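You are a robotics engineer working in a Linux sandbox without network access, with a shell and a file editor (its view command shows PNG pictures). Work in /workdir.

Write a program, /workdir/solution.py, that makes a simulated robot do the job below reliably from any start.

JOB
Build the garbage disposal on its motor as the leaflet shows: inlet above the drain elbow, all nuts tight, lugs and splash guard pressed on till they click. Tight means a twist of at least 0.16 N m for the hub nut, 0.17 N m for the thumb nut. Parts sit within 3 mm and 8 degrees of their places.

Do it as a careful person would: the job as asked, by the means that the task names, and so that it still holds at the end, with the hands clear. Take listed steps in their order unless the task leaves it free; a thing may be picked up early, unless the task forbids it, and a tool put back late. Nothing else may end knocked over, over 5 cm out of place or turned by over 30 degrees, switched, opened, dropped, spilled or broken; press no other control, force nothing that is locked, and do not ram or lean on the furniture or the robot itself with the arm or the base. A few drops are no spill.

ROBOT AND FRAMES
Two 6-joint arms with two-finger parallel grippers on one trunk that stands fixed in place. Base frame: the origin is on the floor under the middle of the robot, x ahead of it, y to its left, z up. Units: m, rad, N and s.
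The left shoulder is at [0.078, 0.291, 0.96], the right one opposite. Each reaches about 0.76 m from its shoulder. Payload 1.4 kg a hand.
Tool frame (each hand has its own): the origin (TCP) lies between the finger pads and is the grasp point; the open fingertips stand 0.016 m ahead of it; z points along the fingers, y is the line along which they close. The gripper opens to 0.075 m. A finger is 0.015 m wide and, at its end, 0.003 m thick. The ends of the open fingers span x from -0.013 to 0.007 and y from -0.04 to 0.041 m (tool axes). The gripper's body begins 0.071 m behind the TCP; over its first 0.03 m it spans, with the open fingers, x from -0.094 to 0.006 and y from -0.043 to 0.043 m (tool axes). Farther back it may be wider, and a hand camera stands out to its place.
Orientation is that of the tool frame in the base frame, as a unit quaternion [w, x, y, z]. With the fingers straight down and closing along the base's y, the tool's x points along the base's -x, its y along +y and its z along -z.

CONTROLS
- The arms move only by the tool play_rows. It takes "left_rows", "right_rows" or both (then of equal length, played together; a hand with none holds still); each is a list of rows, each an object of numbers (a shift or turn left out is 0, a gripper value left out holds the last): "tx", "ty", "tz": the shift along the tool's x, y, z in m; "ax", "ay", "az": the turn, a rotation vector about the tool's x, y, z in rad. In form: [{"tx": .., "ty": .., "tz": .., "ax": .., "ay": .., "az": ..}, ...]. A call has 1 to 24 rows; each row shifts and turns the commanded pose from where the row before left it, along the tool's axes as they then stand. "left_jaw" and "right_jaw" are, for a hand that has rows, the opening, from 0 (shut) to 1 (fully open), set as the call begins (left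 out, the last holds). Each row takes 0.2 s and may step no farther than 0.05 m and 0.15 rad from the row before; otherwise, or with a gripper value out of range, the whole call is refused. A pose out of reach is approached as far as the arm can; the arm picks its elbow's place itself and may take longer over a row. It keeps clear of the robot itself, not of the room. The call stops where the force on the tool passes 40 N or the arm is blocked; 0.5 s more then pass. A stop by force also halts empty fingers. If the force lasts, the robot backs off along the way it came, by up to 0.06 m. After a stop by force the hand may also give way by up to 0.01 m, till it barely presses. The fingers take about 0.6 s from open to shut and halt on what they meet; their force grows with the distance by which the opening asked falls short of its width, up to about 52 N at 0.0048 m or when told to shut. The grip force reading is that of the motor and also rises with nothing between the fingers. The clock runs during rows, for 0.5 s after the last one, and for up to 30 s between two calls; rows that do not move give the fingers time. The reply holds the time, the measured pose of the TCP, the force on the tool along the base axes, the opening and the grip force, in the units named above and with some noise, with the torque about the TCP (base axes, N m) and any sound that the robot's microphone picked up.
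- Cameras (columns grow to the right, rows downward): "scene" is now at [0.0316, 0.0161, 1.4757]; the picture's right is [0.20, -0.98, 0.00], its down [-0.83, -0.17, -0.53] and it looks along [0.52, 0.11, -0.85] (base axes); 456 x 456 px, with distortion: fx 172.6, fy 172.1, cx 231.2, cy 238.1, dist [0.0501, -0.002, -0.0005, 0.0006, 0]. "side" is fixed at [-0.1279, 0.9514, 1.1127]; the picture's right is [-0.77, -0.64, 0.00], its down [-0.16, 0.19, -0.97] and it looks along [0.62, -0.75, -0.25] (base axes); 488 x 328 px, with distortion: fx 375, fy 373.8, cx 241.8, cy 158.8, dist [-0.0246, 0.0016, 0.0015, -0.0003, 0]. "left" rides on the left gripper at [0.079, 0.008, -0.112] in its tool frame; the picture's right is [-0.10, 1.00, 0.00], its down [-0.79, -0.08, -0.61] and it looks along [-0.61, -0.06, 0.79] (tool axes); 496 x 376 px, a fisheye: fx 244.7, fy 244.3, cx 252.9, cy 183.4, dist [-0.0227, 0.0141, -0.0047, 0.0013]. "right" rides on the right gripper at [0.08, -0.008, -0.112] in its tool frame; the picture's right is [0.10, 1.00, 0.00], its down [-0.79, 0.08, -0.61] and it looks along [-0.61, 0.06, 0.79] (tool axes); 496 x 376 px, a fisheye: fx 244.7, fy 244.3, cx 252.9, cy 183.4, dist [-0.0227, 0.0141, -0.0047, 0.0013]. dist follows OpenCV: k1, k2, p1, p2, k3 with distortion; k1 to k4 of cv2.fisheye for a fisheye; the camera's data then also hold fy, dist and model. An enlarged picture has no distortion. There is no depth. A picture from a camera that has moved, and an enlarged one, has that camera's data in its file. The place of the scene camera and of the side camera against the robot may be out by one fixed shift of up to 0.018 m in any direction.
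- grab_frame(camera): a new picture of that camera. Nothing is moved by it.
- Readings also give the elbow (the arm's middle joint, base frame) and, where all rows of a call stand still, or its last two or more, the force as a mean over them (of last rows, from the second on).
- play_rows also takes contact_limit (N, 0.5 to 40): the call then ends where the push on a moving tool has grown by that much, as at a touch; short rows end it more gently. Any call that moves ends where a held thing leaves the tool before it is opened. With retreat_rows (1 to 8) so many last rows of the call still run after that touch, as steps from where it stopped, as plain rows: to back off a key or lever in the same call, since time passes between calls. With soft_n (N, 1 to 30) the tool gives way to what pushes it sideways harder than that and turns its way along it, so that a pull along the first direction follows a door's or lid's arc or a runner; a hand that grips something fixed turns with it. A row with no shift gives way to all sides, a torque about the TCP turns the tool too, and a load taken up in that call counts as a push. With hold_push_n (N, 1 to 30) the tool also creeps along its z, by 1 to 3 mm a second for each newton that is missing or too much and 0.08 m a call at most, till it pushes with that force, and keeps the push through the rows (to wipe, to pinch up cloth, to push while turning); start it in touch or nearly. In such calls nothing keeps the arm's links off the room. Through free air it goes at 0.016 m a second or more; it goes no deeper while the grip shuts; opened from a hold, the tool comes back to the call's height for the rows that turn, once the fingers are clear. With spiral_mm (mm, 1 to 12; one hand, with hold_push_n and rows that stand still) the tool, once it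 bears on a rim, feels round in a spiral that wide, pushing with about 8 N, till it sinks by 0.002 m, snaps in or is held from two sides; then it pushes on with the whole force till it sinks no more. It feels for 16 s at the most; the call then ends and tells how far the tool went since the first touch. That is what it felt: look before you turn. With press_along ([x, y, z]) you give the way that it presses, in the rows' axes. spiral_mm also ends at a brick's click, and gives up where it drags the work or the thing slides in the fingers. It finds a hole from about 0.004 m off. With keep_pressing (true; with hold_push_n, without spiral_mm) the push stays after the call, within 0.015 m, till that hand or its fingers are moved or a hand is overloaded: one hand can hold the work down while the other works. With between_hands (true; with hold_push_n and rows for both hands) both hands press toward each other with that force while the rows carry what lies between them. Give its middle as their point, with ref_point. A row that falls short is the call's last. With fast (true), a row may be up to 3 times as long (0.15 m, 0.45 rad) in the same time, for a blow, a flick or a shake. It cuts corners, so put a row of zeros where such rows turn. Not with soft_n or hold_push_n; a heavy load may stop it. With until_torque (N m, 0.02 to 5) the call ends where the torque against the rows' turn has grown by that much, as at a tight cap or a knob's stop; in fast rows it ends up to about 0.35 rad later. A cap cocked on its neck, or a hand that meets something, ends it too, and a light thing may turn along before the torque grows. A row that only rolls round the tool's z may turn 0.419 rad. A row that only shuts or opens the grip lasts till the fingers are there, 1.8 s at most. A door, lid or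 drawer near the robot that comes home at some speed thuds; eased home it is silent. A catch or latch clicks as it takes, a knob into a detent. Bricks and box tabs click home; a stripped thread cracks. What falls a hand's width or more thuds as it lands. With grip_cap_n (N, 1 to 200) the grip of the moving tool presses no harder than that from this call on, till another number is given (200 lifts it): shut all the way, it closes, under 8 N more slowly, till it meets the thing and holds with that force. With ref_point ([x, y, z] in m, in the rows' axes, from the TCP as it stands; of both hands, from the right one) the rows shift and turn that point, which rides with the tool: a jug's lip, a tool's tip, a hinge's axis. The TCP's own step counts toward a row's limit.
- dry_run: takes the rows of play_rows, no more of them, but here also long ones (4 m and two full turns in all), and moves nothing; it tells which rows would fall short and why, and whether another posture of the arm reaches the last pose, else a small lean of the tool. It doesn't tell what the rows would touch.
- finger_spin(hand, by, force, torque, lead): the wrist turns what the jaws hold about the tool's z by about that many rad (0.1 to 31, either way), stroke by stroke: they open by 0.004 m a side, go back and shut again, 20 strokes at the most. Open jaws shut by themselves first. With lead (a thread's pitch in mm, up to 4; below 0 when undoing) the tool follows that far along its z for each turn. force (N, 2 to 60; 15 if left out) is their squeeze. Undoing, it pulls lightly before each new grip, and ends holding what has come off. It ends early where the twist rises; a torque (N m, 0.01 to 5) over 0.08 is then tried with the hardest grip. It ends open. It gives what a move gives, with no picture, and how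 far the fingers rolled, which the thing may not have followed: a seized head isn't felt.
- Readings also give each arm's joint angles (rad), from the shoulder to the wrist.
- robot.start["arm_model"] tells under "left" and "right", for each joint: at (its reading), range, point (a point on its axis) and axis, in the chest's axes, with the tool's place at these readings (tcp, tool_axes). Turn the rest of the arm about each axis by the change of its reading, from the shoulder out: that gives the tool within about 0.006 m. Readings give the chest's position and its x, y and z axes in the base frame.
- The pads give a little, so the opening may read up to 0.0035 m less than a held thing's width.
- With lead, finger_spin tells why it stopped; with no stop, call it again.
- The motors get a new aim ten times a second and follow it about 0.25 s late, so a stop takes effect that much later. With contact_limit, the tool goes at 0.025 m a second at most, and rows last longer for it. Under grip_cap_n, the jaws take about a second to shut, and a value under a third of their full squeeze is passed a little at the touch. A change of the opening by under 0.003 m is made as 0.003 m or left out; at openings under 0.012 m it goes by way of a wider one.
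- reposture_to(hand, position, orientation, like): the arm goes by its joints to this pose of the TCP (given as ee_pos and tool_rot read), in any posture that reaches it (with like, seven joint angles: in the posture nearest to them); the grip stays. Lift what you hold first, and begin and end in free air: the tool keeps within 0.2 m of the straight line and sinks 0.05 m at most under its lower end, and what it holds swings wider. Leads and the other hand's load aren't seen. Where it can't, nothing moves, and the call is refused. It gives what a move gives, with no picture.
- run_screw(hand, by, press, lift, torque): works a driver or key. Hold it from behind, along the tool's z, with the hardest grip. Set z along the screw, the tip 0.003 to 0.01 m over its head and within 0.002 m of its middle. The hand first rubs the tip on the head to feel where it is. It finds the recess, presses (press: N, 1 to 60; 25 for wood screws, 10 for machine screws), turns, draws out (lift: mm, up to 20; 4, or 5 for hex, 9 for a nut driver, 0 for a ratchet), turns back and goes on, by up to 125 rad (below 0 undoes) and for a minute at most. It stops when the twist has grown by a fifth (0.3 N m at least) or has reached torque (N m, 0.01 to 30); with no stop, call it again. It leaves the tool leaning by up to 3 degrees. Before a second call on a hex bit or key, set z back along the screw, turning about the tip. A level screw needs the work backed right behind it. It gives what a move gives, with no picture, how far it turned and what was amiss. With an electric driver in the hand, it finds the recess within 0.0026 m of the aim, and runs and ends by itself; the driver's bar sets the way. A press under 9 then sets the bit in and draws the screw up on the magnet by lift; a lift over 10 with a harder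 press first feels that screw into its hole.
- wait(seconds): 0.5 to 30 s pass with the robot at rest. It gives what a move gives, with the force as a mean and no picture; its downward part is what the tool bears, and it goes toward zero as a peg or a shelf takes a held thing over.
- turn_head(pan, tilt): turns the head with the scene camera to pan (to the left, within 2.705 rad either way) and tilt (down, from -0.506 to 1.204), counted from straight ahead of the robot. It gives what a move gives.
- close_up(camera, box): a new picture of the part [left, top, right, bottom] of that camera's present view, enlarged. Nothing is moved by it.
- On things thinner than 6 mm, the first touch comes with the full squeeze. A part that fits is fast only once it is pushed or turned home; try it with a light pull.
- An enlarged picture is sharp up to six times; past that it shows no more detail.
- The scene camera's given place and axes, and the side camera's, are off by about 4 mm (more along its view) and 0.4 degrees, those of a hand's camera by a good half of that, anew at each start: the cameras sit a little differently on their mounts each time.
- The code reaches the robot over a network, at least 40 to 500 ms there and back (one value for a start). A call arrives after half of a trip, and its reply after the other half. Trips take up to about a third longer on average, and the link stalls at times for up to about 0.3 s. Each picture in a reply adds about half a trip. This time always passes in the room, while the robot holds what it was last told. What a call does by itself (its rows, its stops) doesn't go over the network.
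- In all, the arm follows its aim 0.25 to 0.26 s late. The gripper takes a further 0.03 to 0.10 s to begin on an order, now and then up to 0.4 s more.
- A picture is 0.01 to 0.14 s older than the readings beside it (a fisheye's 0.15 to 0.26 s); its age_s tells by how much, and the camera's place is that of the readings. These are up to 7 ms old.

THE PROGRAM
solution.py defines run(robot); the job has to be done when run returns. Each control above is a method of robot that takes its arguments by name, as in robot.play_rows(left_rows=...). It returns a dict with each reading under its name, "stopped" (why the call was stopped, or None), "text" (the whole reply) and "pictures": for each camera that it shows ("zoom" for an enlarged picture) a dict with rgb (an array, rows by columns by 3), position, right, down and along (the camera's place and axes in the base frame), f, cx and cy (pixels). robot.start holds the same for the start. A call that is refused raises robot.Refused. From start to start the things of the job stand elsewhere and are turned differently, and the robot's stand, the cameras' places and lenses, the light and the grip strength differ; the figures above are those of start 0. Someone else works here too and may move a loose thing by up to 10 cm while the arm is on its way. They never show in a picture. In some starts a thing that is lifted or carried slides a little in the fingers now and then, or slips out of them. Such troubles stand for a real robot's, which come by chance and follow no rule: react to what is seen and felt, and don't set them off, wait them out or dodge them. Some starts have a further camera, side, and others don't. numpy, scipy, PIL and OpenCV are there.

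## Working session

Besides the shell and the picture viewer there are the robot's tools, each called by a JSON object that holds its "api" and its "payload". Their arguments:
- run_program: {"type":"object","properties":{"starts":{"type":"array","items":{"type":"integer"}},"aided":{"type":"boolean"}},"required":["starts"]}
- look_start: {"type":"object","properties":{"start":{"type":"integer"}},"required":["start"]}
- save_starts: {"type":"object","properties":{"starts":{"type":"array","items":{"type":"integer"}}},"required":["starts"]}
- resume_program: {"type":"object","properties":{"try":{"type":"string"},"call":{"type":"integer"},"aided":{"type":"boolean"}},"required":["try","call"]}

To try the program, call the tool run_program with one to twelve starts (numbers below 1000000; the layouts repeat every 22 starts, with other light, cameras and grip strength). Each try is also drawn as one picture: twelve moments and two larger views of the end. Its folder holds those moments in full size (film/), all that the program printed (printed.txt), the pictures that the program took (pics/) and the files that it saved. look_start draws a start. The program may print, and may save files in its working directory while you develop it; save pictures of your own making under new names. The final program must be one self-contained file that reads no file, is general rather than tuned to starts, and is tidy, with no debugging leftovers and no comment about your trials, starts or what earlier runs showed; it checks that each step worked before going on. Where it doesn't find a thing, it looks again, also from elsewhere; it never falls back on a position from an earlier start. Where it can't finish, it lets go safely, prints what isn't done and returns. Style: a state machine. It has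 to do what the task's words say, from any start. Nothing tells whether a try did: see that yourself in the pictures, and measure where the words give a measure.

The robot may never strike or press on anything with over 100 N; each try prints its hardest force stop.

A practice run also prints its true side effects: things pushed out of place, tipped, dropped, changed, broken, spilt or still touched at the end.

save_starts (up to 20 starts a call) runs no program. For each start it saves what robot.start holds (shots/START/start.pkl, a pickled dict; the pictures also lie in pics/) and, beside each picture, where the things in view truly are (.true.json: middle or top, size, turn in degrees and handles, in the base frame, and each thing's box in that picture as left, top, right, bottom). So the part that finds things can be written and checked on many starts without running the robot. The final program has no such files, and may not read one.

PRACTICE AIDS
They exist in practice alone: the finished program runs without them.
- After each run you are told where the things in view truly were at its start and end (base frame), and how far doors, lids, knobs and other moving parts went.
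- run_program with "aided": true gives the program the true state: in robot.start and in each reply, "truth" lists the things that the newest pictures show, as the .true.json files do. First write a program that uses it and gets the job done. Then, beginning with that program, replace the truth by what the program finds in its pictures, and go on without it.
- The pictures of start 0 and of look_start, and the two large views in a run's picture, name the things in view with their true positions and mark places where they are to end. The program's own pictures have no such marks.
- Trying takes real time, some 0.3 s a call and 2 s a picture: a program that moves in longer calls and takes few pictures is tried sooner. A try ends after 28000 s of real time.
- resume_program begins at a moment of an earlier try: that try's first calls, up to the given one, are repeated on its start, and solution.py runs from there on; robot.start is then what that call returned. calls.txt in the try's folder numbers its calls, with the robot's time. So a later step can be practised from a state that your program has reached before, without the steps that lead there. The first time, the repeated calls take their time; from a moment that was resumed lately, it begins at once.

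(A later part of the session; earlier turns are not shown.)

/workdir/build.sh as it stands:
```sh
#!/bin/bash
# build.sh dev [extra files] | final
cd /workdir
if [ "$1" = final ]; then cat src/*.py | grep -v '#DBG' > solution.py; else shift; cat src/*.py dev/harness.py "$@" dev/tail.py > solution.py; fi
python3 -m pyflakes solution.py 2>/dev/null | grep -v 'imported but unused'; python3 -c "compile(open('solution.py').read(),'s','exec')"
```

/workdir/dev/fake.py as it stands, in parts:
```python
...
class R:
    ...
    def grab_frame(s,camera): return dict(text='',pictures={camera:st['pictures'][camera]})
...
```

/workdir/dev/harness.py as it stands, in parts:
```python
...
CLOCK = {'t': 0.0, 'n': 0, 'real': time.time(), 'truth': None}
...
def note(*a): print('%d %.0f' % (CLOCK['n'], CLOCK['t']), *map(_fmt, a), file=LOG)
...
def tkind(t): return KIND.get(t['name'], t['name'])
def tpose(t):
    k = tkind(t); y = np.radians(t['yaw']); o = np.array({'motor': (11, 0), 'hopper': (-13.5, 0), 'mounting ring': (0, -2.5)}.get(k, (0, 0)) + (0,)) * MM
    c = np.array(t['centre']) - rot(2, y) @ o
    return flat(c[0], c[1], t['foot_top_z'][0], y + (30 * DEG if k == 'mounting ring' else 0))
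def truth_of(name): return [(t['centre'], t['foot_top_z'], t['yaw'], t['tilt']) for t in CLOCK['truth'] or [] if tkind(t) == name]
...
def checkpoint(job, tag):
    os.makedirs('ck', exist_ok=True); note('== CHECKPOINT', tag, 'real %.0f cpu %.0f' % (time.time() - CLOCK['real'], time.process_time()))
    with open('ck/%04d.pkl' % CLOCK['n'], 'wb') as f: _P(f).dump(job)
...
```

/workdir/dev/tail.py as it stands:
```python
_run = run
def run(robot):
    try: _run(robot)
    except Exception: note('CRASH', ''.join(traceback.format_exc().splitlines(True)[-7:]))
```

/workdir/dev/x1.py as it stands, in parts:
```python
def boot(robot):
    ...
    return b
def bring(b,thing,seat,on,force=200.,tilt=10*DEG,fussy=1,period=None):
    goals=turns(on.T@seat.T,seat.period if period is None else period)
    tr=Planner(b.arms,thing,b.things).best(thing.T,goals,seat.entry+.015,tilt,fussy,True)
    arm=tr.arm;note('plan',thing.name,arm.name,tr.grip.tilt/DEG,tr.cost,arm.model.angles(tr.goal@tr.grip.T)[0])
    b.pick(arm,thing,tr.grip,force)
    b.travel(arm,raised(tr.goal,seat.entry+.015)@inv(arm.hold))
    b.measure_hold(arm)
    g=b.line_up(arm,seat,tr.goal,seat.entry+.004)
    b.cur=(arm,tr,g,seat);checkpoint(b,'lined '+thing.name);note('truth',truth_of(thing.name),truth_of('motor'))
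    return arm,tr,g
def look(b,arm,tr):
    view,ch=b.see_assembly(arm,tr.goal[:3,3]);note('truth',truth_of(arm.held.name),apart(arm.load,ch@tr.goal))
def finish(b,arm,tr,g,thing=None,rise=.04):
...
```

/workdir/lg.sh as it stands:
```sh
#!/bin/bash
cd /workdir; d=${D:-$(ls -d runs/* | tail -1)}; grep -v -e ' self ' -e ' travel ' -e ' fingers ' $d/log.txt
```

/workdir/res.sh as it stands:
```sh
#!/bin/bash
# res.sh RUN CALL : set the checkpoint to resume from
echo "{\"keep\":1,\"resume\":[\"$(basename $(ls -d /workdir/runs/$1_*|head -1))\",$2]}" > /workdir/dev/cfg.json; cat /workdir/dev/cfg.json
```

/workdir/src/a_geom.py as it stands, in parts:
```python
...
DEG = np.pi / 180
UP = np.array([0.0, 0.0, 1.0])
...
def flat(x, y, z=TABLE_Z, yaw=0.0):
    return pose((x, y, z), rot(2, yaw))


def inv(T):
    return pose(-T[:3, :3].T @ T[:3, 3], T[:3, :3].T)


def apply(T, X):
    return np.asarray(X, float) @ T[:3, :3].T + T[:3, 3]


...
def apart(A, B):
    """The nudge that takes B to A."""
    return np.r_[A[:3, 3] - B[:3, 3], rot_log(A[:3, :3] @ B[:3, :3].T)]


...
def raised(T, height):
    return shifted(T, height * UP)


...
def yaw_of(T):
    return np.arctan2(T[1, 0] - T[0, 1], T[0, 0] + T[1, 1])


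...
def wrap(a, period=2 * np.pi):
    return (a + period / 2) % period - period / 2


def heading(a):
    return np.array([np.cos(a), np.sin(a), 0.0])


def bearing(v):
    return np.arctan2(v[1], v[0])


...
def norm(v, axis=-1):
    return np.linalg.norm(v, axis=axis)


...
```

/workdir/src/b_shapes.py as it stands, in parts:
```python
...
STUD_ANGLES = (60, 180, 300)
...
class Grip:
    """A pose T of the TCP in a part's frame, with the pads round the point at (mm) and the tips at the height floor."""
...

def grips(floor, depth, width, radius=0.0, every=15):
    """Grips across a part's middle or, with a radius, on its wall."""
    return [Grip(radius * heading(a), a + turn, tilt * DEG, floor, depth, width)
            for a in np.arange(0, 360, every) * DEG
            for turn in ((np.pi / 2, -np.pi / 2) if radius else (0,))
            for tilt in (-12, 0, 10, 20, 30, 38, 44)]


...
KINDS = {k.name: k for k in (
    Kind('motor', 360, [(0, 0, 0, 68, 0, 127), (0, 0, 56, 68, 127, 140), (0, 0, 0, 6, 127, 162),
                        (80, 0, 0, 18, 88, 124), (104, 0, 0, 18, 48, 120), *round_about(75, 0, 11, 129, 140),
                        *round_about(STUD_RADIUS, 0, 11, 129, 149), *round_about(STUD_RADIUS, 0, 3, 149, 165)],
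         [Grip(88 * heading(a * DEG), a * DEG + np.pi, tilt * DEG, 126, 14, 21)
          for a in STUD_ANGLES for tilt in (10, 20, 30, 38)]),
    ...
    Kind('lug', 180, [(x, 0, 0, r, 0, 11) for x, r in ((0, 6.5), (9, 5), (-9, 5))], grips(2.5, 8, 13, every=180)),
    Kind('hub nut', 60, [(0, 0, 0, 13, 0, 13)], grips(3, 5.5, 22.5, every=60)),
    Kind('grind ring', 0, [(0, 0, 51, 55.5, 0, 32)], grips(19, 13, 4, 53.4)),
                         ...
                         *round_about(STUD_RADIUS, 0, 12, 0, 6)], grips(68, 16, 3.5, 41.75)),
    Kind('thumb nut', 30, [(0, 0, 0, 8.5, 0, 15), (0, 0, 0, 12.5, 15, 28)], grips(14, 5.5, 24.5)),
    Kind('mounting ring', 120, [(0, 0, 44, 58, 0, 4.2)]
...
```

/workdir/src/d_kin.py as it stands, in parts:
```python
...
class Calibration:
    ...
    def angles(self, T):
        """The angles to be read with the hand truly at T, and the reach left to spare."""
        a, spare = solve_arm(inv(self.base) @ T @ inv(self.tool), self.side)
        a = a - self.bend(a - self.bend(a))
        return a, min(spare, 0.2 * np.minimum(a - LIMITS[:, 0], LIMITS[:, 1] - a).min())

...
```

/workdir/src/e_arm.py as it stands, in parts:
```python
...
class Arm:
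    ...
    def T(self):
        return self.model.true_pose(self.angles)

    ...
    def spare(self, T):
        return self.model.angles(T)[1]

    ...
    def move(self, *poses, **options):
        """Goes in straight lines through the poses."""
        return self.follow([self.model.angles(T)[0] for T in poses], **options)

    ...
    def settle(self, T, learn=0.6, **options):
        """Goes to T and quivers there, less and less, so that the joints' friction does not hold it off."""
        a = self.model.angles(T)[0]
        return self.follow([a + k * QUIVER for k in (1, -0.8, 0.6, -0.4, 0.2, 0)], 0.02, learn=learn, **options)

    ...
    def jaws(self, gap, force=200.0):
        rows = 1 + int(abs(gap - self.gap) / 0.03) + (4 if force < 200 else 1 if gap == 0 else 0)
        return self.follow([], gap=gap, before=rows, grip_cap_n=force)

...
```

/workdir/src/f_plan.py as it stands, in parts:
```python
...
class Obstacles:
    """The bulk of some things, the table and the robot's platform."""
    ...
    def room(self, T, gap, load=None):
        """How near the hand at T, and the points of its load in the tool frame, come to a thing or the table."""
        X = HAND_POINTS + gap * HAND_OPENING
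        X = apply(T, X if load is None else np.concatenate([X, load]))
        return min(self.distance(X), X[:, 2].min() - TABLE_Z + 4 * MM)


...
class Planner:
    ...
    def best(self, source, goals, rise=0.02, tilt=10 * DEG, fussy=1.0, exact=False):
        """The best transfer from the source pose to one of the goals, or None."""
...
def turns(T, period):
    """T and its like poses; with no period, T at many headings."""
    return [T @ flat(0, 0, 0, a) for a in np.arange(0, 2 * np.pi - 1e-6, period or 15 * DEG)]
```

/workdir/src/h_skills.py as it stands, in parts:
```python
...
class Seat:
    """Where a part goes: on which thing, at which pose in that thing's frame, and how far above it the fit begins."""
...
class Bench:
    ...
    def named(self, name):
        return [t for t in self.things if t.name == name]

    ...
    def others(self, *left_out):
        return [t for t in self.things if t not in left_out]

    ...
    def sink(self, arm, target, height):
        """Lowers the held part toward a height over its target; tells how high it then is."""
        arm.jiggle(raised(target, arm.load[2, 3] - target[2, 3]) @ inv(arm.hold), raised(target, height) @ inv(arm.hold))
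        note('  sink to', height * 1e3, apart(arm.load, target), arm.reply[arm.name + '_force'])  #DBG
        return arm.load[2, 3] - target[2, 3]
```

```bash
cd /workdir && ./lg.sh | grep -v -e assembly -e '   left' | cut -c1-300
```

```text
234 387 shut [-4.8 -1.5 1.1 | -0.2 1.0 -0.0] q6 0.17 gap 22.1 [0.6, -0.9, 0.5] [0.07, -0.02, 0.09] 49 ([0.892, 0.905], 14.0, 0) -44 -106
236 388 tw 0 [-4.4 -1.4 1.0 | -0.2 0.8 0.9] q6 0.17 gap 22.1 [0.4, -0.5, 1.6] [0.05, -0.09, 0.18] 49.1 ([0.892, 0.905], 14.0, 0) -44 -106
238 390 tw 1 [-4.5 -1.6 1.0 | -0.2 0.8 1.7] q6 0.17 gap 22.1 [-2.2, -0.3, 0.2] [0.09, -0.02, 0.24] 49.1 ([0.892, 0.905], 14.0, 0) -44 -106
240 391 tw 2 [-4.5 -1.5 0.9 | -0.2 1.1 2.3] q6 0.16 gap 22.1 [-4.0, -1.2, 0.0] [0.3, -0.1, 0.23] 49.1 ([0.892, 0.905], 13.0, 0) -44 -106
242 393 tw 3 [-4.5 -1.5 1.0 | -0.3 1.2 2.4] q6 0.15 gap 22.1 [-3.1, -0.6, 0.0] [0.26, 0.02, 0.3] 49.3 ([0.892, 0.905], 12.0, 0) -45 -106
244 394 tw 4 [-4.5 -1.4 1.0 | -0.2 1.0 2.6] q6 0.14 gap 22.1 [-1.4, -0.4, 1.1] [0.19, 0.04, 0.33] 48.9 ([0.892, 0.905], 11.0, 0) -45 -106
246 396 tw 5 [-4.5 -1.3 1.0 | -0.2 1.0 2.8] q6 0.12 gap 22.1 [0.2, 0.7, 1.0] [0.19, 0.02, 0.33] 48.8 ([0.892, 0.905], 11.0, 0) -45 -106
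248 397 tw 6 [-4.4 -0.7 1.3 | -0.2 1.0 3.0] q6 0.08 gap 22.1 [1.7, 0.3, 2.1] [0.09, 0.08, 0.42] 48.4 ([0.892, 0.905], 8.0, 0) -46 -106
250 398 tw 7 [-4.5 -0.5 1.2 | -0.3 1.1 3.5] q6 0.04 gap 22.1 [-1.6, 1.0, 0.6] [0.14, -0.01, 0.43] 48.9 ([0.892, 0.905], 6.0, 0) -46 -106
252 400 tw 8 [-4.5 -0.4 1.2 | -0.3 0.9 4.2] q6 0.00 gap 22.1 [-1.0, -0.2, 1.5] [0.14, -0.11, 0.54] 48.4 ([0.892, 0.905], 3.0, 0) -47 -106
254 401 tw 9 [-5.0 -0.4 1.2 | -0.2 1.0 4.2] q6 -0.04 gap 22.4 [-0.1, 0.0, 1.4] [0.15, -0.1, 0.57] 49.3 ([0.892, 0.905], 2.0, 0) -47 -106
256 403 tw 10 [-5.3 -0.1 1.2 | -0.2 1.2 3.9] q6 -0.09 gap 22.4 [1.6, 0.9, 1.5] [0.06, 0.06, 0.48] 51.3 ([0.892, 0.905], 2.0, 0) -48 -106
258 404 tw 11 [-5.6 0.5 1.3 | -0.4 1.2 3.8] q6 -0.14 gap 22.8 [-1.4, -0.5, 0.2] [0.16, -0.05, 0.45] 51.7 ([0.892, 0.905], 1.0, 0) -48 -106
260 406 tw 12 [-5.9 0.6 1.3 | -0.1 1.2 3.3] q6 -0.20 gap 22.8 [1.6, 0.4, 2.7] [0.09, -0.07, 0.45] 53.3 ([0.892, 0.905], 0.0, 0) -48 -106
262 407 tw 13 [-6.5 1.3 1.1 | -0.0 1.3 3.2] q6 -0.24 gap 22.8 [1.2, 0.3, 2.2] [0.04, -0.09, 0.36] 53.3 ([0.892, 0.905], 0.0, 0) -49 -106
263 409 STOPPED stopped in row 2 (left hand): the held thing left the tool; the commanded pose is now the measured one
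264 409 tw 14 [-21.9 2.9 4.0 | 0.6 5.3 0.2] q6 -0.34 gap 0.0 [0.1, -0.1, 1.0] [0.0, 0.11, 0.02] 41.2 ([0.892, 0.905], 0.0, 0) -49 -106
266 411 tw 15 [-15.7 3.2 2.6 | 0.7 3.7 0.6] q6 -0.38 gap 0.0 [-0.3, -0.6, 2.4] [-0.06, 0.03, 0.01] 41.3 ([0.892, 0.905], 0.0, 0) -49 -106
268 412 tw 16 [-15.3 3.5 2.6 | 1.0 3.7 0.7] q6 -0.42 gap 0.0 [-2.2, 1.0, 2.6] [-0.06, 0.05, 0.05] 40.9 ([0.892, 0.905], 0.0, 0) -49 -106
270 414 tw 17 [-15.0 4.2 2.4 | 1.0 3.7 0.5] q6 -0.47 gap 0.0 [-4.5, 1.7, 0.4] [-0.06, 0.0, 0.01] 41.3 ([0.892, 0.905], 0.0, 0) -49 -106
272 415 tw 18 [-15.0 4.7 2.4 | 1.0 3.5 0.7] q6 -0.52 gap 0.0 [-1.1, 1.7, 2.4] [-0.03, 0.02, 0.04] 40.6 ([0.892, 0.905], 0.0, 0) -49 -106
274 416 tw 19 [-14.8 4.9 2.4 | 1.1 3.6 0.9] q6 -0.56 gap 0.0 [-0.9, 0.0, 2.6] [-0.05, -0.02, 0.05] 40.6 ([0.892, 0.905], 0.0, 0) -49 -106
276 418 tw 20 [-14.2 5.5 2.5 | 1.2 3.5 0.5] q6 -0.62 gap 0.0 [-0.4, 0.3, 2.6] [0.0, 0.04, 0.04] 41.2 ([0.892, 0.905], 0.0, 0) -49 -106
278 419 tw 21 [-14.0 6.1 2.5 | 1.4 3.2 0.7] q6 -0.66 gap 0.0 [7.5, -1.0, 3.5] [0.02, 0.11, 0.07] 40.7 ([0.892, 0.905], 0.0, 0) -49 -106
280 421 tw 22 [-13.9 6.2 2.1 | 1.3 3.3 0.8] q6 -0.71 gap 0.0 [-2.4, 1.8, 1.6] [-0.03, -0.02, 0.1] 41.1 ([0.892, 0.905], 0.0, 0) -49 -106
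282 422 tw 23 [-13.4 6.5 2.3 | 1.4 3.3 0.7] q6 -0.76 gap 0.0 [-1.5, 0.0, -0.7] [0.09, -0.1, 0.09] 40.5 ([0.892, 0.905], 0.0, 0) -49 -106
284 424 tw 24 [-13.2 6.7 2.2 | 1.5 3.0 0.7] q6 -0.81 gap 0.0 [-1.6, 2.6, 2.0] [-0.05, 0.09, 0.03] 41 ([0.892, 0.905], 0.0, 0) -49 -106
286 425 tw 25 [-13.1 6.8 2.0 | 1.7 2.7 0.9] q6 -0.85 gap 0.0 [-0.1, 1.7, 2.1] [-0.03, -0.01, 0.01] 40.9 ([0.892, 0.905], 0.0, 0) -49 -106
```

```bash
cd /workdir && python3 - <<'E'
p='src/b_shapes.py';s=open(p).read()
s=s.replace("def grips(floor, depth, width, radius=0.0, every=15):","def grips(floor, depth, width, radius=0.0, every=15, first=0):").replace("for a in np.arange(0, 360, every) * DEG\n            for turn","for a in np.arange(first, 360, every) * DEG\n            for turn")
s=s.replace("grips(3, 5.5, 22.5, every=60)","grips(3, 12, 24, every=60, first=30)").replace("grips(14, 5.5, 24.5)","grips(14, 14, 24.5)")
open(p,'w').write(s)
p='dev/x1.py';s=open(p).read()
s=s.replace("fussy=1,period=None):","fussy=1,period=None,drop=0):").replace("goals=turns(on.T@seat.T,seat.period if period is None else period)","goals=turns(raised(on.T@seat.T,drop),seat.period if period is None else period)").replace("seat.entry+.015,tilt,fussy,True)\n","seat.entry+.015-drop,tilt,fussy,True);tr.goal=raised(tr.goal,-drop)\n")
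open(p,'w').write(s)
E
cat > dev/x3.py <<'E'
def run(robot):
    b=boot(robot);m=b.motor;arm,tr,g,seat=b.cur;nut=arm.held
    b.named('lug')[1].T=b.named('turntable')[0].T@flat(.033,0,.004)
    finish(b,arm,tr,g)
    arm,tr,g=bring(b,b.named('grind ring')[0],Seat('grind ring','motor',(0,0,127),14),m)
    if b.sink(arm,g,-.004)>.008: look(b,arm,tr);return
    look(b,arm,tr);finish(b,arm,tr,g)
    arm,tr,g=bring(b,b.named('gasket')[0],Seat('gasket','motor',(0,0,140),19),m,force=25,drop=.019)
    b.sink(arm,g,.012);look(b,arm,tr);finish(b,arm,tr,g)
    arm,tr,g=bring(b,b.named('hopper')[0],Seat('hopper','motor',(0,0,149),16,360),m)
    if b.sink(arm,g,-.004)>.008: look(b,arm,tr);return
    look(b,arm,tr);finish(b,arm,tr,g)
E
./res.sh 023 232; ./build.sh dev dev/x1.py dev/x3.py
```

```text
{"keep":1,"resume":["023_start14",232]}
```

{"api": "resume_program", "payload": {"try": "023_start14", "call": 232, "aided": true}}

```text
start 14: the program ran to its end; ended at 393 s after 6 calls; force stops 0; side effects: none; picture: runs/025_start14/film.png
truly, at the start (base frame, m): disposal motor middle [0.452, 0.276, 0.823], turned -88.0 degrees; shaft seal middle [0.239, 0.343, 0.745], turned -27.0 degrees; turntable middle [0.455, 0.076, 0.748], turned -97.0 degrees; grind ring middle [0.312, 0.535, 0.756], turned -94.0 degrees; chamber gasket middle [0.349, 0.762, 0.744], turned -73.0 degrees; disposal hopper middle [0.553, 0.527, 0.782], turned 163.0 degrees; mounting ring middle [0.507, -0.136, 0.748], turned 95.0 degrees; disposal stopper middle [0.337, 0.05, 0.755], turned 94.0 degrees; swivel lug middle [0.288, 0.332, 0.745], turned -147.0 degrees; swivel lug middle [0.3, 0.211, 0.745], turned 30.0 degrees; hub nut middle [0.238, 0.024, 0.746],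 turned -63.0 degrees; thumb nut middle [0.318, 0.255, 0.754], turned -156.0 degrees; thumb nut middle [0.579, 0.229, 0.754], turned 178.0 degrees; thumb nut middle [0.309, 0.136, 0.754], turned -74.0 degrees; splash guard middle [0.35, -0.105, 0.75], turned -84.0 degrees
truly, at the end (base frame, m): disposal motor middle [0.385, 0.287, 0.823], turned -106.0 degrees; turntable middle [0.388, 0.298, 0.884], turned -44.0 degrees; grind ring middle [0.328, 0.599, 0.756], turned -93.0 degrees; chamber gasket middle [0.349, 0.762, 0.744], turned -73.0 degrees; disposal hopper middle [0.553, 0.527, 0.782], turned 163.0 degrees; mounting ring middle [0.507, -0.136, 0.748], turned 95.0 degrees; disposal stopper middle [0.337, 0.05, 0.755], turned 94.0 degrees; swivel lug middle [0.288, 0.332, 0.745], turned -147.0 degrees; swivel lug middle [0.412, 0.276, 0.886], turned 136.0 degrees; hub nut middle [0.388, 0.298, 0.898], turned 15.0 degrees; thumb nut middle [0.318, 0.255, 0.754], turned -156.0 degrees; thumb nut middle [0.579, 0.229, 0.754], turned 178.0 degrees; thumb nut middle [0.309, 0.136, 0.754], turned -74.0 degrees; splash guard middle [0.35, -0.105, 0.75], turned -84.0 degrees
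```

```bash
cd /workdir && ./lg.sh | grep -v -e '   left' | awk '!/assembly/ || n++%4==0' | cut -c1-200
```

```text
235 388 assembly 0.727 418 [-1.7 1.1 0.2 | -0.1 0.1 -0.1]
235 388 RESULT hub nut 0.735 [-0.3 0.2 -0.4 | 1.3 1.0 -20.5] [([0.388, 0.298, 0.898], [0.892, 0.905], 15.0, 0)]
235 388 == CHECKPOINT done hub nut real 9 cpu 1
235 388 plan grind ring left 10 1.41 [-177.6 247.8 278.5 | -37.7 0.5 -3.0]
238 392 sight grind ring 0.109 715 [0.4 14.6 7.5 | 1.1 0.4 1.0]
238 392 CRASH     b.pick(arm,thing,tr.grip,force)
    ~~~~~~^^^^^^^^^^^^^^^^^^^^^^^^^
  File "solution.py", line 1176, in pick
    seen = self.sight(arm, thing)
  File "solution.py", line 1152, in sight
    raise Setback('the %s is not where it was' % thing.name)
<run_path>.Setback: the grind ring is not where it was
```

```bash
cd /workdir && python3 - <<'E'
p='dev/x1.py';s=open(p).read()
s=s.replace("def bring(b,","def bring(b,thing,*a,**k):\n    try: return bring1(b,thing,*a,**k)\n    except Setback as e:\n        note('SETBACK',e);b.robot.grab_frame(camera='scene');c=[t for t in CLOCK['truth'] if tkind(t)==thing.name];thing.T=tpose(min(c,key=lambda t:norm(np.array(t['centre'])-thing.at)));return bring1(b,thing,*a,**k)\ndef bring1(b,")
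open(p,'w').write(s)
E
./build.sh dev dev/x1.py dev/x3.py
```

```text
(no output)
```

{"api": "resume_program", "payload": {"try": "023_start14", "call": 232, "aided": true}}

```text
start 14: the program ran to its end; ended at 506 s after 84 calls; force stops 0; side effects: none; picture: runs/026_start14/film.png
truly, at the start (base frame, m): disposal motor middle [0.452, 0.276, 0.823], turned -88.0 degrees; shaft seal middle [0.239, 0.343, 0.745], turned -27.0 degrees; turntable middle [0.455, 0.076, 0.748], turned -97.0 degrees; grind ring middle [0.312, 0.535, 0.756], turned -94.0 degrees; chamber gasket middle [0.349, 0.762, 0.744], turned -73.0 degrees; disposal hopper middle [0.553, 0.527, 0.782], turned 163.0 degrees; mounting ring middle [0.507, -0.136, 0.748], turned 95.0 degrees; disposal stopper middle [0.337, 0.05, 0.755], turned 94.0 degrees; swivel lug middle [0.288, 0.332, 0.745], turned -147.0 degrees; swivel lug middle [0.3, 0.211, 0.745], turned 30.0 degrees; hub nut middle [0.238, 0.024, 0.746], turned -63.0 degrees; thumb nut middle [0.318, 0.255, 0.754], turned -156.0 degrees; thumb nut middle [0.579, 0.229, 0.754], turned 178.0 degrees; thumb nut middle [0.309, 0.136, 0.754], turned -74.0 degrees; splash guard middle [0.35, -0.105, 0.75], turned -84.0 degrees
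truly, at the end (base frame, m): disposal motor middle [0.385, 0.287, 0.823], turned -106.0 degrees; turntable middle [0.388, 0.298, 0.884], turned -43.0 degrees; grind ring middle [0.389, 0.299, 0.882], turned -152.0 degrees; chamber gasket middle [0.389, 0.298, 0.884], turned -94.0 degrees; disposal hopper middle [0.391, 0.309, 0.931], turned -106.0 degrees; mounting ring middle [0.507, -0.136, 0.748], turned 95.0 degrees; disposal stopper middle [0.337, 0.05, 0.755], turned 94.0 degrees; swivel lug middle [0.288, 0.332, 0.745], turned -147.0 degrees; swivel lug middle [0.412, 0.276, 0.886], turned 136.0 degrees; hub nut middle [0.388, 0.298, 0.898], turned 15.0 degrees; thumb nut middle [0.318, 0.255, 0.754], turned -156.0 degrees; thumb nut middle [0.579, 0.229, 0.754], turned 178.0 degrees; thumb nut middle [0.309, 0.136, 0.754], turned -74.0 degrees; splash guard middle [0.35, -0.105, 0.75], turned -84.0 degrees
```

```bash
cd /workdir && ./lg.sh | grep -v -e '   left' | awk '!/assembly/ || n++%4==0' | cut -c1-200
```

```text
235 388 assembly 0.734 418 [-1.8 1.3 0.3 | -0.2 -0.1 -0.3]
235 388 RESULT hub nut 0.704 [-0.5 -0.0 0.2 | 1.5 1.2 -19.8] [([0.388, 0.298, 0.898], [0.892, 0.905], 15.0, 0)]
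235 388 == CHECKPOINT done hub nut real 9 cpu 1
235 388 plan grind ring left 10 1.41 [-177.6 247.8 278.5 | -37.7 0.5 -3.0]
238 392 sight grind ring 0.144 682 [3.3 23.0 2.7 | 0.8 0.3 0.9]
238 392 SETBACK the grind ring is not where it was
239 392 plan grind ring left 10 1.41 [-177.6 247.8 278.5 | -37.7 0.5 -3.0]
242 396 sight grind ring 0.808 732 [-0.5 0.8 0.5 | 0.3 0.1 0.3]
243 399 over grasp [-1.0 0.2 2.1 | 0.1 -0.1 -0.1]
244 401 at grasp [-0.0 1.0 0.3 | -0.2 0.1 0.1]
245 403 gap 0.004 53.8 [-0.0 0.4 0.4 | -0.1 -0.2 0.2]
248 408 hold grind ring 0.849 692 [-1.2 0.2 -0.5 | -1.0 -0.1 1.2]
249 408 miss [4.7 2.2 -11.7 | -1.0 0.0 0.0]
251 411 miss [3.4 1.4 3.6 | 0.1 -0.6 -0.0]
253 414 miss [2.0 -0.1 1.4 | 0.1 -0.0 -0.0]
255 416 assembly 0.708 325 [0.4 1.0 -0.3 | 0.1 -0.2 0.1]
255 416 miss [-0.6 -0.2 0.8 | -0.1 -0.4 -0.0]
257 419 miss [-0.3 -0.5 0.9 | 0.1 0.0 0.0]
259 421 miss [0.7 -0.9 0.3 | -0.0 -0.0 -0.0]
261 424 miss [0.9 0.5 0.2 | -0.1 -0.1 -0.0]
261 424 == CHECKPOINT lined grind ring real 106 cpu 5
261 424 truth [([0.387, 0.297, 0.9], [0.883, 0.917], -152.0, 0)] [([0.385, 0.287, 0.823], [0.74, 0.905], -106.0, 0)]
262 427   sink to -4 [1.4 -0.5 -0.5 | 0.0 -0.2 0.1] [-1.3, 0.1, 0.5]
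263 427 assembly 0.707 319 [0.8 0.8 -0.8 | 0.1 0.2 -0.0]
263 427 truth [([0.389, 0.297, 0.882], [0.866, 0.898], -152.0, 0)] [1.0 -0.8 -0.0 | 0.0 -0.5 -1.0]
266 430 RESULT grind ring 0.784 [1.1 -0.8 -0.2 | 0.1 -0.4 0.1] [([0.389, 0.297, 0.882], [0.866, 0.898], -152.0, 0)]
266 430 == CHECKPOINT done grind ring real 124 cpu 6
266 430 plan gasket left 10 2.84 [-201.3 249.5 288.5 | -38.4 0.8 -1.6]
269 436 sight gasket 0.772 754 [0.5 0.8 0.2 | 0.1 0.1 0.5]
270 439 over grasp [-4.5 -2.0 -1.4 | -0.4 0.8 0.0]
271 441 at grasp [-0.6 0.8 2.1 | 0.3 0.1 -0.0]
272 444 gap 0.0089 29.5 [0.3 0.7 0.8 | 0.3 0.0 0.0]
275 450 hold gasket 0.722 696 [-4.1 -0.6 1.6 | 0.8 -0.0 3.3]
276 450 miss [4.1 3.5 -9.8 | 0.7 -0.4 -0.0]
278 453 miss [1.5 1.5 0.9 | 0.1 -0.3 0.0]
280 455 assembly 0.746 277 [0.5 1.2 -0.2 | 0.1 0.2 0.3]
280 455 miss [-0.4 -0.4 0.1 | 0.2 0.4 -0.0]
282 458 miss [0.3 -1.4 0.2 | -0.3 -0.1 0.0]
284 460 miss [0.2 -0.0 0.1 | -0.2 0.2 0.0]
284 460 == CHECKPOINT lined gasket real 195 cpu 9
284 460 truth [([0.388, 0.298, 0.906], [0.901, 0.911], -95.0, 0)] [([0.385, 0.287, 0.823], [0.74, 0.905], -106.0, 0)]
285 463   sink to 12 [0.2 -0.3 16.6 | 0.1 -0.1 -0.0] [-0.1, -0.6, 1.5]
286 463 truth [([0.388, 0.297, 0.9], [0.895, 0.905], -95.0, 0)] [0.1 -0.5 17.0 | 0.0 -0.0 -3.7]
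289 466 assembly 0.695 320 [0.5 2.3 -0.3 | -0.2 0.4 0.1]
289 466 RESULT gasket 0.753 [-0.7 -0.5 2.4 | 0.2 -0.4 1.4] [([0.389, 0.298, 0.884], [0.88, 0.889], -94.0, 0)]
289 466 == CHECKPOINT done gasket real 215 cpu 9
289 466 plan hopper left 20 0.641 [-138.2 255.6 -15.3 | -24.5 17.1 52.9]
292 470 sight hopper 0.676 454 [2.2 -1.2 -0.4 | -0.0 0.3 0.4]
293 473 over grasp [-0.7 0.5 3.4 | 0.2 -0.3 0.2]
294 475 at grasp [-0.9 0.5 -1.4 | -0.0 0.0 -0.0]
295 476 gap 0.0036 53.4 [-0.8 -0.1 1.2 | 0.0 0.0 0.0]
298 483 hold hopper 0.704 450 [-1.3 1.1 0.4 | -0.5 -0.1 1.6]
299 483 miss [2.6 -0.4 -8.7 | -0.2 -1.5 1.1]
301 486 miss [1.8 1.4 1.9 | -0.1 -0.4 -0.0]
303 488 miss [0.4 -0.3 -0.0 | 0.1 0.2 0.1]
305 491 assembly 0.64 108 [-0.3 1.3 1.1 | 0.5 -0.2 -0.1]
305 491 miss [-1.3 -0.3 -0.3 | -0.0 0.2 -0.1]
307 494 miss [1.0 -0.3 -0.9 | 0.0 -0.0 -0.2]
309 496 miss [0.3 0.9 -0.7 | 0.1 0.2 0.0]
311 499 miss [-0.2 0.8 -0.4 | -0.0 -0.1 0.2]
311 499 == CHECKPOINT lined hopper real 299 cpu 13
311 499 truth [([0.391, 0.308, 0.952], [0.91, 0.994], -106.0, 0)] [([0.385, 0.287, 0.823], [0.74, 0.905], -106.0, 0)]
312 502   sink to -4 [1.2 0.6 -0.9 | -0.0 -0.5 0.0] [4.2, -1.9, 1.5]
313 502 assembly 0.711 95 [-0.2 2.2 0.5 | 0.1 -0.3 -0.0]
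313 502 truth [([0.391, 0.309, 0.931], [0.889, 0.974], -106.0, 0)] [1.0 0.1 -0.6 | 0.2 -0.3 0.1]
316 505 RESULT hopper 0.698 [-0.1 0.7 -1.1 | -0.3 0.4 0.1] [([0.391, 0.309, 0.931], [0.889, 0.973], -106.0, 0)]
316 505 == CHECKPOINT done hopper real 318 cpu 14
```

```bash
cd /workdir && cat > dev/x3.py <<'E'
def roll_range(arm,axis,grip,obs,drop):
    out=bearing(axis-arm.base)-bearing(-grip.T[:3,0])
    yaws=out+np.arange(-2.3,2.31,.1);best=run_=[]
    for y in yaws:
        T=flat(*axis,y)@grip.T
        ok=arm.spare(raised(T,drop))>.005 and arm.spare(T)>.005 and min(obs.room(T,g) for g in (grip.width-.003,grip.width+.012))>.003
        run_=run_+[y] if ok else []
        if len(run_)>len(best): best=run_
    return (best[0],best[-1]) if best else (0,0)
def run(robot):
    b=boot(robot);m=b.motor
    nut=b.named('thumb nut')[2];obs=Obstacles(b.others(nut));arm=b.arms[0]
    for a in STUD_ANGLES:
        for tilt in (0,10,15,20,30):
            g=Grip((0,0),0,tilt*DEG,15,14,24.5);lo,hi=roll_range(arm,apply(m.T,.094*heading(a*DEG)+.155*UP),g,obs,.01);note(a,tilt,hi-lo)
    KINDS['thumb nut'].grips=[Grip((0,0),y*DEG,15*DEG,15,14,24.5) for y in range(0,360,15)]
    arm,tr,g=bring(b,nut,Seat('thumb nut','motor',(-94,0,155),10),m)
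    h=b.sink(arm,g,.001);look(b,arm,tr)
    axis=g[:3,3];lo,hi=roll_range(arm,axis,tr.grip,obs,.01);mid=(lo+hi)/2;lo,hi=max(lo,mid-1.7),min(hi,mid+1.7)
    y=mid+wrap(yaw_of(arm.T@inv(tr.grip.T))-mid);note('range',lo,hi,y,h)
    def at(yaw,dz=0): return flat(axis[0],axis[1],axis[2]+h+dz,yaw)@tr.grip.T
    def rep(tag,T,pic=True):
        if pic: b.robot.grab_frame(camera='scene')
        note(tag,apart(arm.T,T),'q6 %.2f gap %.1f'%(arm.angles[5],arm.gap*1e3),arm.reply['left_force'],arm.reply['left_ft_torque'],arm.reply['left_finger_force'],min(truth_of(nut.name),key=lambda t:-t[0][2])[1:] if pic else '')
    def arc(a,c,dz=0): return [at(v,dz*(i>0)) for i,v in enumerate(np.linspace(a,c,2+int(abs(a-c)/.33)))][1:]
    arm.move(*arc(y,lo,-.003),grip_cap_n=20,fast=True,step=.05);rep('first',at(lo));checkpoint(b,'first')
    for k in range(20):
        arm.move(*arc(lo,hi),gap=.036,before=1,fast=True,step=.05);rep('back',at(hi),False)
        ok=arm.move(*arc(hi,lo,-.001),gap=0,before=2,grip_cap_n=20,fast=True,step=.05,until_torque=.25);rep('turn',at(lo),k%2 or not ok)
        h=max(h-(hi-lo)/6.28*.001,0)
        if not ok: break
    b.scr=(axis,h);checkpoint(b,'spun')
    y=yaw_of(arm.T@inv(tr.grip.T));h=0
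    arm.settle(at(y),gap=.036);arm.jaws(0)
    for k in range(8):
        y-=3*DEG;arm.move(at(y),after=1);rep('tw',at(y))
        if arm.reply['left_ft_torque'][2]>.55 or arm.reply['stopped']: break
    finish(b,arm,tr,g)
E
./res.sh 026 316; ./build.sh dev dev/x1.py dev/x3.py
```

```text
{"keep":1,"resume":["026_start14",316]}
```

{"api": "resume_program", "payload": {"try": "026_start14", "call": 316, "aided": true}}

```text
start 14: the program ran to its end; ended at 690 s after 79 calls; force stops 0; side effects: none; picture: runs/027_start14/film.png
truly, at the start (base frame, m): disposal motor middle [0.452, 0.276, 0.823], turned -88.0 degrees; shaft seal middle [0.239, 0.343, 0.745], turned -27.0 degrees; turntable middle [0.455, 0.076, 0.748], turned -97.0 degrees; grind ring middle [0.312, 0.535, 0.756], turned -94.0 degrees; chamber gasket middle [0.349, 0.762, 0.744], turned -73.0 degrees; disposal hopper middle [0.553, 0.527, 0.782], turned 163.0 degrees; mounting ring middle [0.507, -0.136, 0.748], turned 95.0 degrees; disposal stopper middle [0.337, 0.05, 0.755], turned 94.0 degrees; swivel lug middle [0.288, 0.332, 0.745], turned -147.0 degrees; swivel lug middle [0.3, 0.211, 0.745], turned 30.0 degrees; hub nut middle [0.238, 0.024, 0.746], turned -63.0 degrees; thumb nut middle [0.318, 0.255, 0.754], turned -156.0 degrees; thumb nut middle [0.579, 0.229, 0.754], turned 178.0 degrees; thumb nut middle [0.309, 0.136, 0.754], turned -74.0 degrees; splash guard middle [0.35, -0.105, 0.75], turned -84.0 degrees
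truly, at the end (base frame, m): disposal motor middle [0.385, 0.287, 0.823], turned -106.0 degrees; turntable middle [0.388, 0.298, 0.884], turned -44.0 degrees; grind ring middle [0.389, 0.299, 0.882], turned -152.0 degrees; chamber gasket middle [0.389, 0.298, 0.884], turned -94.0 degrees; disposal hopper middle [0.392, 0.308, 0.931], turned -106.0 degrees; mounting ring middle [0.507, -0.136, 0.748], turned 95.0 degrees; disposal stopper middle [0.337, 0.05, 0.755], turned 94.0 degrees; swivel lug middle [0.288, 0.332, 0.745], turned -147.0 degrees; hub nut middle [0.388, 0.298, 0.898], turned 15.0 degrees; thumb nut middle [0.318, 0.255, 0.754], turned -156.0 degrees; thumb nut middle [0.579, 0.229, 0.754], turned 178.0 degrees; thumb nut middle [0.414, 0.388, 0.909], turned -76.0 degrees; splash guard middle [0.35, -0.105, 0.75], turned -84.0 degrees
```

```bash
cd /workdir && ./lg.sh | grep -v -e '   left' | awk '!/assembly|back/ || n++%4==0' | cut -c1-200
```

```text
316 505 60 0 3.4
316 505 60 10 3.5
316 505 60 15 3.8
316 505 60 20 3.7
316 505 60 30 1.2
316 505 180 0 2.9
316 505 180 10 2.9
316 505 180 15 3.9
316 505 180 20 1.8
316 505 180 30 1.6
316 505 300 0 1.3
316 505 300 10 1.4
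316 505 300 15 3.8
316 505 300 20 3.7
316 505 300 30 3.3
316 505 plan thumb nut left 15 0.314 [235.2 330.5 72.1 | -33.7 -5.5 -26.0]
319 510 sight thumb nut 0.712 463 [-0.1 -0.6 0.4 | -0.1 -0.2 -15.5]
320 514 over grasp [-0.2 -0.2 -0.3 | -0.2 0.2 0.2]
321 516 at grasp [-0.2 0.2 -0.3 | 0.1 0.2 0.2]
322 517 gap 0.0234 53.3 [-0.1 -0.1 -0.0 | -0.0 0.0 -0.0]
325 524 hold thumb nut 0.625 393 [0.3 0.0 -0.8 | 0.1 -0.1 0.1]
326 524 assembly 0.71 249 [-0.3 1.5 2.1 | 0.7 -0.3 -0.1]
326 524 miss [2.4 2.7 -9.4 | 0.8 -0.4 -0.0]
328 527 miss [-1.6 -0.8 0.0 | 0.0 0.1 0.0]
330 530 miss [0.2 -0.6 1.6 | -0.0 -0.4 -0.0]
332 532 miss [-0.0 0.1 0.2 | 0.1 0.1 0.0]
332 532 == CHECKPOINT lined thumb nut real 255 cpu 4
332 532 truth [([0.318, 0.255, 0.754], [0.74, 0.768], -156.0, 0), ([0.579, 0.229, 0.754], [0.74, 0.768], 178.0, 0), ([0.414, 0.388, 0.925], [0.911, 0.939], -31.0, 1)] [([0.385, 0.287, 0.823], [0.74, 0
333 535   sink to 1 [0.2 -0.1 3.5 | -0.0 -0.3 -0.1] [3.1, 1.7, 2.5]
334 535 assembly 0.714 191 [0.6 0.0 2.1 | 0.7 0.1 -0.6]
334 535 truth [([0.318, 0.255, 0.754], [0.74, 0.768], -156.0, 0), ([0.579, 0.229, 0.754], [0.74, 0.768], 178.0, 0), ([0.414, 0.388, 0.915], [0.901, 0.929], -31.0, 0)] [-0.4 0.6 4.4 | 0.2 -0.7 0.2]
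334 535 range -2.03 1.37 -0.811 0.0035
336 537 first [-0.7 -1.2 -0.3 | 0.2 -0.3 0.2] q6 -1.70 gap 23.8 [-2.8, -1.4, -0.8] [0.03, -0.09, 0.11] 23.1 ([0.901, 0.929], -101.0, 0)
336 537 == CHECKPOINT first real 269 cpu 4
338 546 turn [-1.1 -0.6 0.6 | -0.2 -0.1 0.1] q6 -1.70 gap 24.1 [-7.9, -2.4, 0.2] [0.05, -0.16, 0.02] 16.1 
341 555 turn [-1.5 -0.2 0.6 | 0.1 -0.4 0.6] q6 -1.69 gap 23.8 [-2.4, -1.3, 0.4] [-0.03, 0.05, 0.08] 15.6 ([0.9, 0.928], -129.0, 0)
343 564 turn [-0.6 -1.0 0.4 | 0.1 -0.4 0.1] q6 -1.70 gap 24.1 [5.6, 2.3, 2.6] [-0.1, -0.08, -0.02] 15.8 
344 567 back [-1.4 -1.0 1.4 | -0.1 -0.3 0.2] q6 1.73 gap 36.3 [-9.9, -0.7, -3.4] [-0.08, -0.07, -0.07] 0.1 
346 572 turn [-1.3 -0.5 0.7 | 0.2 -0.4 0.2] q6 -1.70 gap 23.8 [-7.9, -3.1, 1.0] [-0.06, -0.16, 0.14] 15.5 ([0.899, 0.927], -159.0, 0)
348 582 turn [-0.6 -0.2 1.0 | 0.2 -0.6 0.1] q6 -1.70 gap 24.1 [8.0, 1.2, 3.8] [0.01, 0.04, 0.06] 15.4 
351 590 turn [-1.3 -1.4 0.6 | 0.2 -0.6 0.2] q6 -1.70 gap 23.8 [-9.0, -2.1, -0.3] [0.0, -0.17, 0.08] 16.4 ([0.898, 0.926], 171.0, 0)
353 599 turn [-1.5 0.4 0.4 | 0.4 -0.9 0.5] q6 -1.70 gap 24.1 [0.2, 0.7, 2.4] [-0.01, 0.05, 0.12] 15.6 
354 602 back [-2.8 -1.7 1.3 | -0.1 -0.2 -0.1] q6 1.73 gap 36.3 [1.0, 1.9, -0.7] [-0.1, -0.1, -0.12] 0 
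356 607 turn [-1.0 -0.6 0.7 | 0.5 -0.6 0.3] q6 -1.69 gap 23.8 [3.7, 0.1, 1.6] [-0.07, 0.04, 0.16] 16 ([0.897, 0.925], 141.0, 0)
358 616 turn [-0.8 -0.6 0.8 | 0.4 -0.9 0.2] q6 -1.70 gap 24.1 [5.0, 1.5, 1.7] [-0.04, 0.02, -0.01] 15.6 
361 624 turn [-1.8 -0.9 0.9 | 0.2 -0.7 0.2] q6 -1.70 gap 23.8 [-1.9, -1.2, -0.8] [0.01, 0.01, 0.1] 16 ([0.895, 0.923], 111.0, 0)
363 633 turn [-1.7 -0.6 0.6 | 0.1 -0.8 0.7] q6 -1.69 gap 24.1 [-3.1, -0.8, 0.0] [0.03, -0.12, 0.13] 16.7 
364 636 back [-3.7 -2.5 1.9 | -0.0 -0.5 -0.2] q6 1.73 gap 36.0 [-10.9, -0.9, -3.4] [-0.06, -0.06, -0.1] 0.1 
366 642 turn [-1.0 -1.6 0.6 | -0.0 -0.7 1.1] q6 -1.68 gap 24.1 [4.9, 1.7, 1.0] [-0.07, 0.02, 0.25] 17.7 ([0.895, 0.923], -55.0, 0)
368 652 turn [-2.2 0.3 0.6 | 0.1 -0.8 1.5] q6 -1.68 gap 24.1 [0.9, -0.6, -0.5] [0.09, 0.0, 0.29] 18.3 
371 661 turn [-1.9 1.0 0.8 | 0.6 -1.1 1.3] q6 -1.68 gap 24.1 [-4.8, -0.6, 0.2] [0.07, -0.04, 0.22] 18.4 ([0.895, 0.923], -58.0, 0)
373 672 STOPPED stopped in row 13 (left hand): the held thing left the tool; the commanded pose is now the measured one
374 672 turn [-5.2 16.2 3.5 | 4.6 -0.7 9.6] q6 -1.54 gap 1.7 [-0.2, 0.5, 0.3] [-0.03, 0.05, 0.06] 0 ([0.895, 0.923], -58.0, 0)
374 672 == CHECKPOINT spun real 631 cpu 5
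378 677 tw [-0.0 -3.2 0.6 | -0.9 -0.2 2.0] q6 -1.55 gap 23.4 [-1.5, -1.1, -0.1] [-0.01, -0.2, 0.26] 53.2 ([0.895, 0.923], -59.0, 0)
380 678 tw [-0.8 -2.9 0.5 | -1.1 -0.2 2.6] q6 -1.60 gap 23.4 [-3.0, -1.6, -0.2] [0.04, 0.14, 0.37] 52.9 ([0.895, 0.923], -62.0, 0)
382 680 tw [-0.7 -3.0 0.6 | -1.3 0.0 2.7] q6 -1.65 gap 23.4 [-2.7, -1.4, -0.3] [-0.02, -0.12, 0.4] 52.9 ([0.895, 0.923], -64.0, 0)
384 681 tw [-1.0 -3.4 0.5 | -1.2 0.0 3.2] q6 -1.69 gap 23.4 [-1.7, -1.2, 0.6] [0.04, 0.27, 0.42] 52.7 ([0.895, 0.923], -66.0, 0)
386 682 tw [-1.0 -3.5 0.5 | -1.2 0.2 3.5] q6 -1.74 gap 23.4 [-0.6, -0.3, -0.1] [-0.11, 0.15, 0.48] 53 ([0.895, 0.923], -69.0, 0)
388 684 tw [-1.6 -3.6 0.6 | -1.2 0.0 3.6] q6 -1.79 gap 23.4 [-0.8, -1.4, -0.7] [-0.03, 0.37, 0.53] 53 ([0.895, 0.923], -71.0, 0)
390 685 tw [-1.9 -3.8 0.3 | -1.3 0.5 4.2] q6 -1.84 gap 23.4 [-8.2, -2.3, 0.4] [-0.03, 0.09, 0.45] 53.2 ([0.895, 0.923], -74.0, 0)
392 687 tw [-1.9 -3.4 0.5 | -1.4 0.2 3.9] q6 -1.90 gap 23.4 [-1.3, -1.6, 0.0] [-0.07, 0.24, 0.46] 53 ([0.895, 0.923], -76.0, 0)
395 690 assembly 0.699 180 [-0.7 -1.4 2.8 | 0.7 0.3 -0.6]
395 690 RESULT thumb nut 0.655 [-1.2 1.3 -2.4 | -0.8 -0.7 4.9] [([0.318, 0.255, 0.754], [0.74, 0.768], -156.0, 0), ([0.579, 0.229, 0.754], [0.74, 0.768], 178.0, 0), ([0.414, 0.388, 0.909], [0.895, 0.9
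395 690 == CHECKPOINT done thumb nut real 702 cpu 5
```

```bash
cd /workdir && cat > dev/x3.py <<'E'
def run(robot):
    b=boot(robot);m=b.motor;hop=b.named('hopper')[0]
    hop.T=m.T@flat(0,0,.149)
    for t in b.named('thumb nut'):
        if t.fitted: t.T=m.T@flat(-.094,0,.155,yaw_of(inv(m.T)@t.T))
    arm,tr,g=bring(b,b.named('mounting ring')[0],Seat('mounting ring','motor',(0,0,211),22,120),m)
    if b.sink(arm,g,-.004)>.008: look(b,arm,tr);return
    look(b,arm,tr);finish(b,arm,tr,g)
    arm,tr,g=bring(b,b.named('splash guard')[0],Seat('splash guard','motor',(0,0,233),0),m,force=30)
    b.sink(arm,g,-.008);look(b,arm,tr)
    for d in (.018,.028,.038,.048):
        arm.move(raised(g,-d)@inv(arm.hold),step=.005,after=2);note('press',d,apart(arm.load,g),arm.reply['left_mean force'],arm.gap);look(b,arm,tr)
        if arm.reply.get('heard') or arm.reply['stopped']: break
E
./res.sh 027 395; ./build.sh dev dev/x1.py dev/x3.py
```

```text
{"keep":1,"resume":["027_start14",395]}
```

{"api": "resume_program", "payload": {"try": "027_start14", "call": 395, "aided": true}}

```text
start 14: the program ran to its end; ended at 769 s after 54 calls; force stops 0; side effects: gd guard is still touched; picture: runs/028_start14/film.png
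truly, at the start (base frame, m): disposal motor middle [0.452, 0.276, 0.823], turned -88.0 degrees; shaft seal middle [0.239, 0.343, 0.745], turned -27.0 degrees; turntable middle [0.455, 0.076, 0.748], turned -97.0 degrees; grind ring middle [0.312, 0.535, 0.756], turned -94.0 degrees; chamber gasket middle [0.349, 0.762, 0.744], turned -73.0 degrees; disposal hopper middle [0.553, 0.527, 0.782], turned 163.0 degrees; mounting ring middle [0.507, -0.136, 0.748], turned 95.0 degrees; disposal stopper middle [0.337, 0.05, 0.755], turned 94.0 degrees; swivel lug middle [0.288, 0.332, 0.745], turned -147.0 degrees; swivel lug middle [0.3, 0.211, 0.745], turned 30.0 degrees; hub nut middle [0.238, 0.024, 0.746], turned -63.0 degrees; thumb nut middle [0.318, 0.255, 0.754], turned -156.0 degrees; thumb nut middle [0.579, 0.229, 0.754], turned 178.0 degrees; thumb nut middle [0.309, 0.136, 0.754], turned -74.0 degrees; splash guard middle [0.35, -0.105, 0.75], turned -84.0 degrees
truly, at the end (base frame, m): disposal motor middle [0.385, 0.287, 0.823], turned -106.0 degrees; grind ring middle [0.389, 0.299, 0.882], turned -152.0 degrees; chamber gasket middle [0.389, 0.298, 0.884], turned -94.0 degrees; disposal hopper middle [0.392, 0.308, 0.931], turned -106.0 degrees; mounting ring middle [0.392, 0.298, 0.959], turned 105.0 degrees; disposal stopper middle [0.337, 0.05, 0.755], turned 94.0 degrees; swivel lug middle [0.288, 0.332, 0.745], turned -147.0 degrees; thumb nut middle [0.318, 0.255, 0.754], turned -156.0 degrees; thumb nut middle [0.579, 0.229, 0.754], turned 178.0 degrees; thumb nut middle [0.414, 0.388, 0.909], turned -76.0 degrees; splash guard middle [0.389, 0.297, 0.97], turned -18.0 degrees
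```

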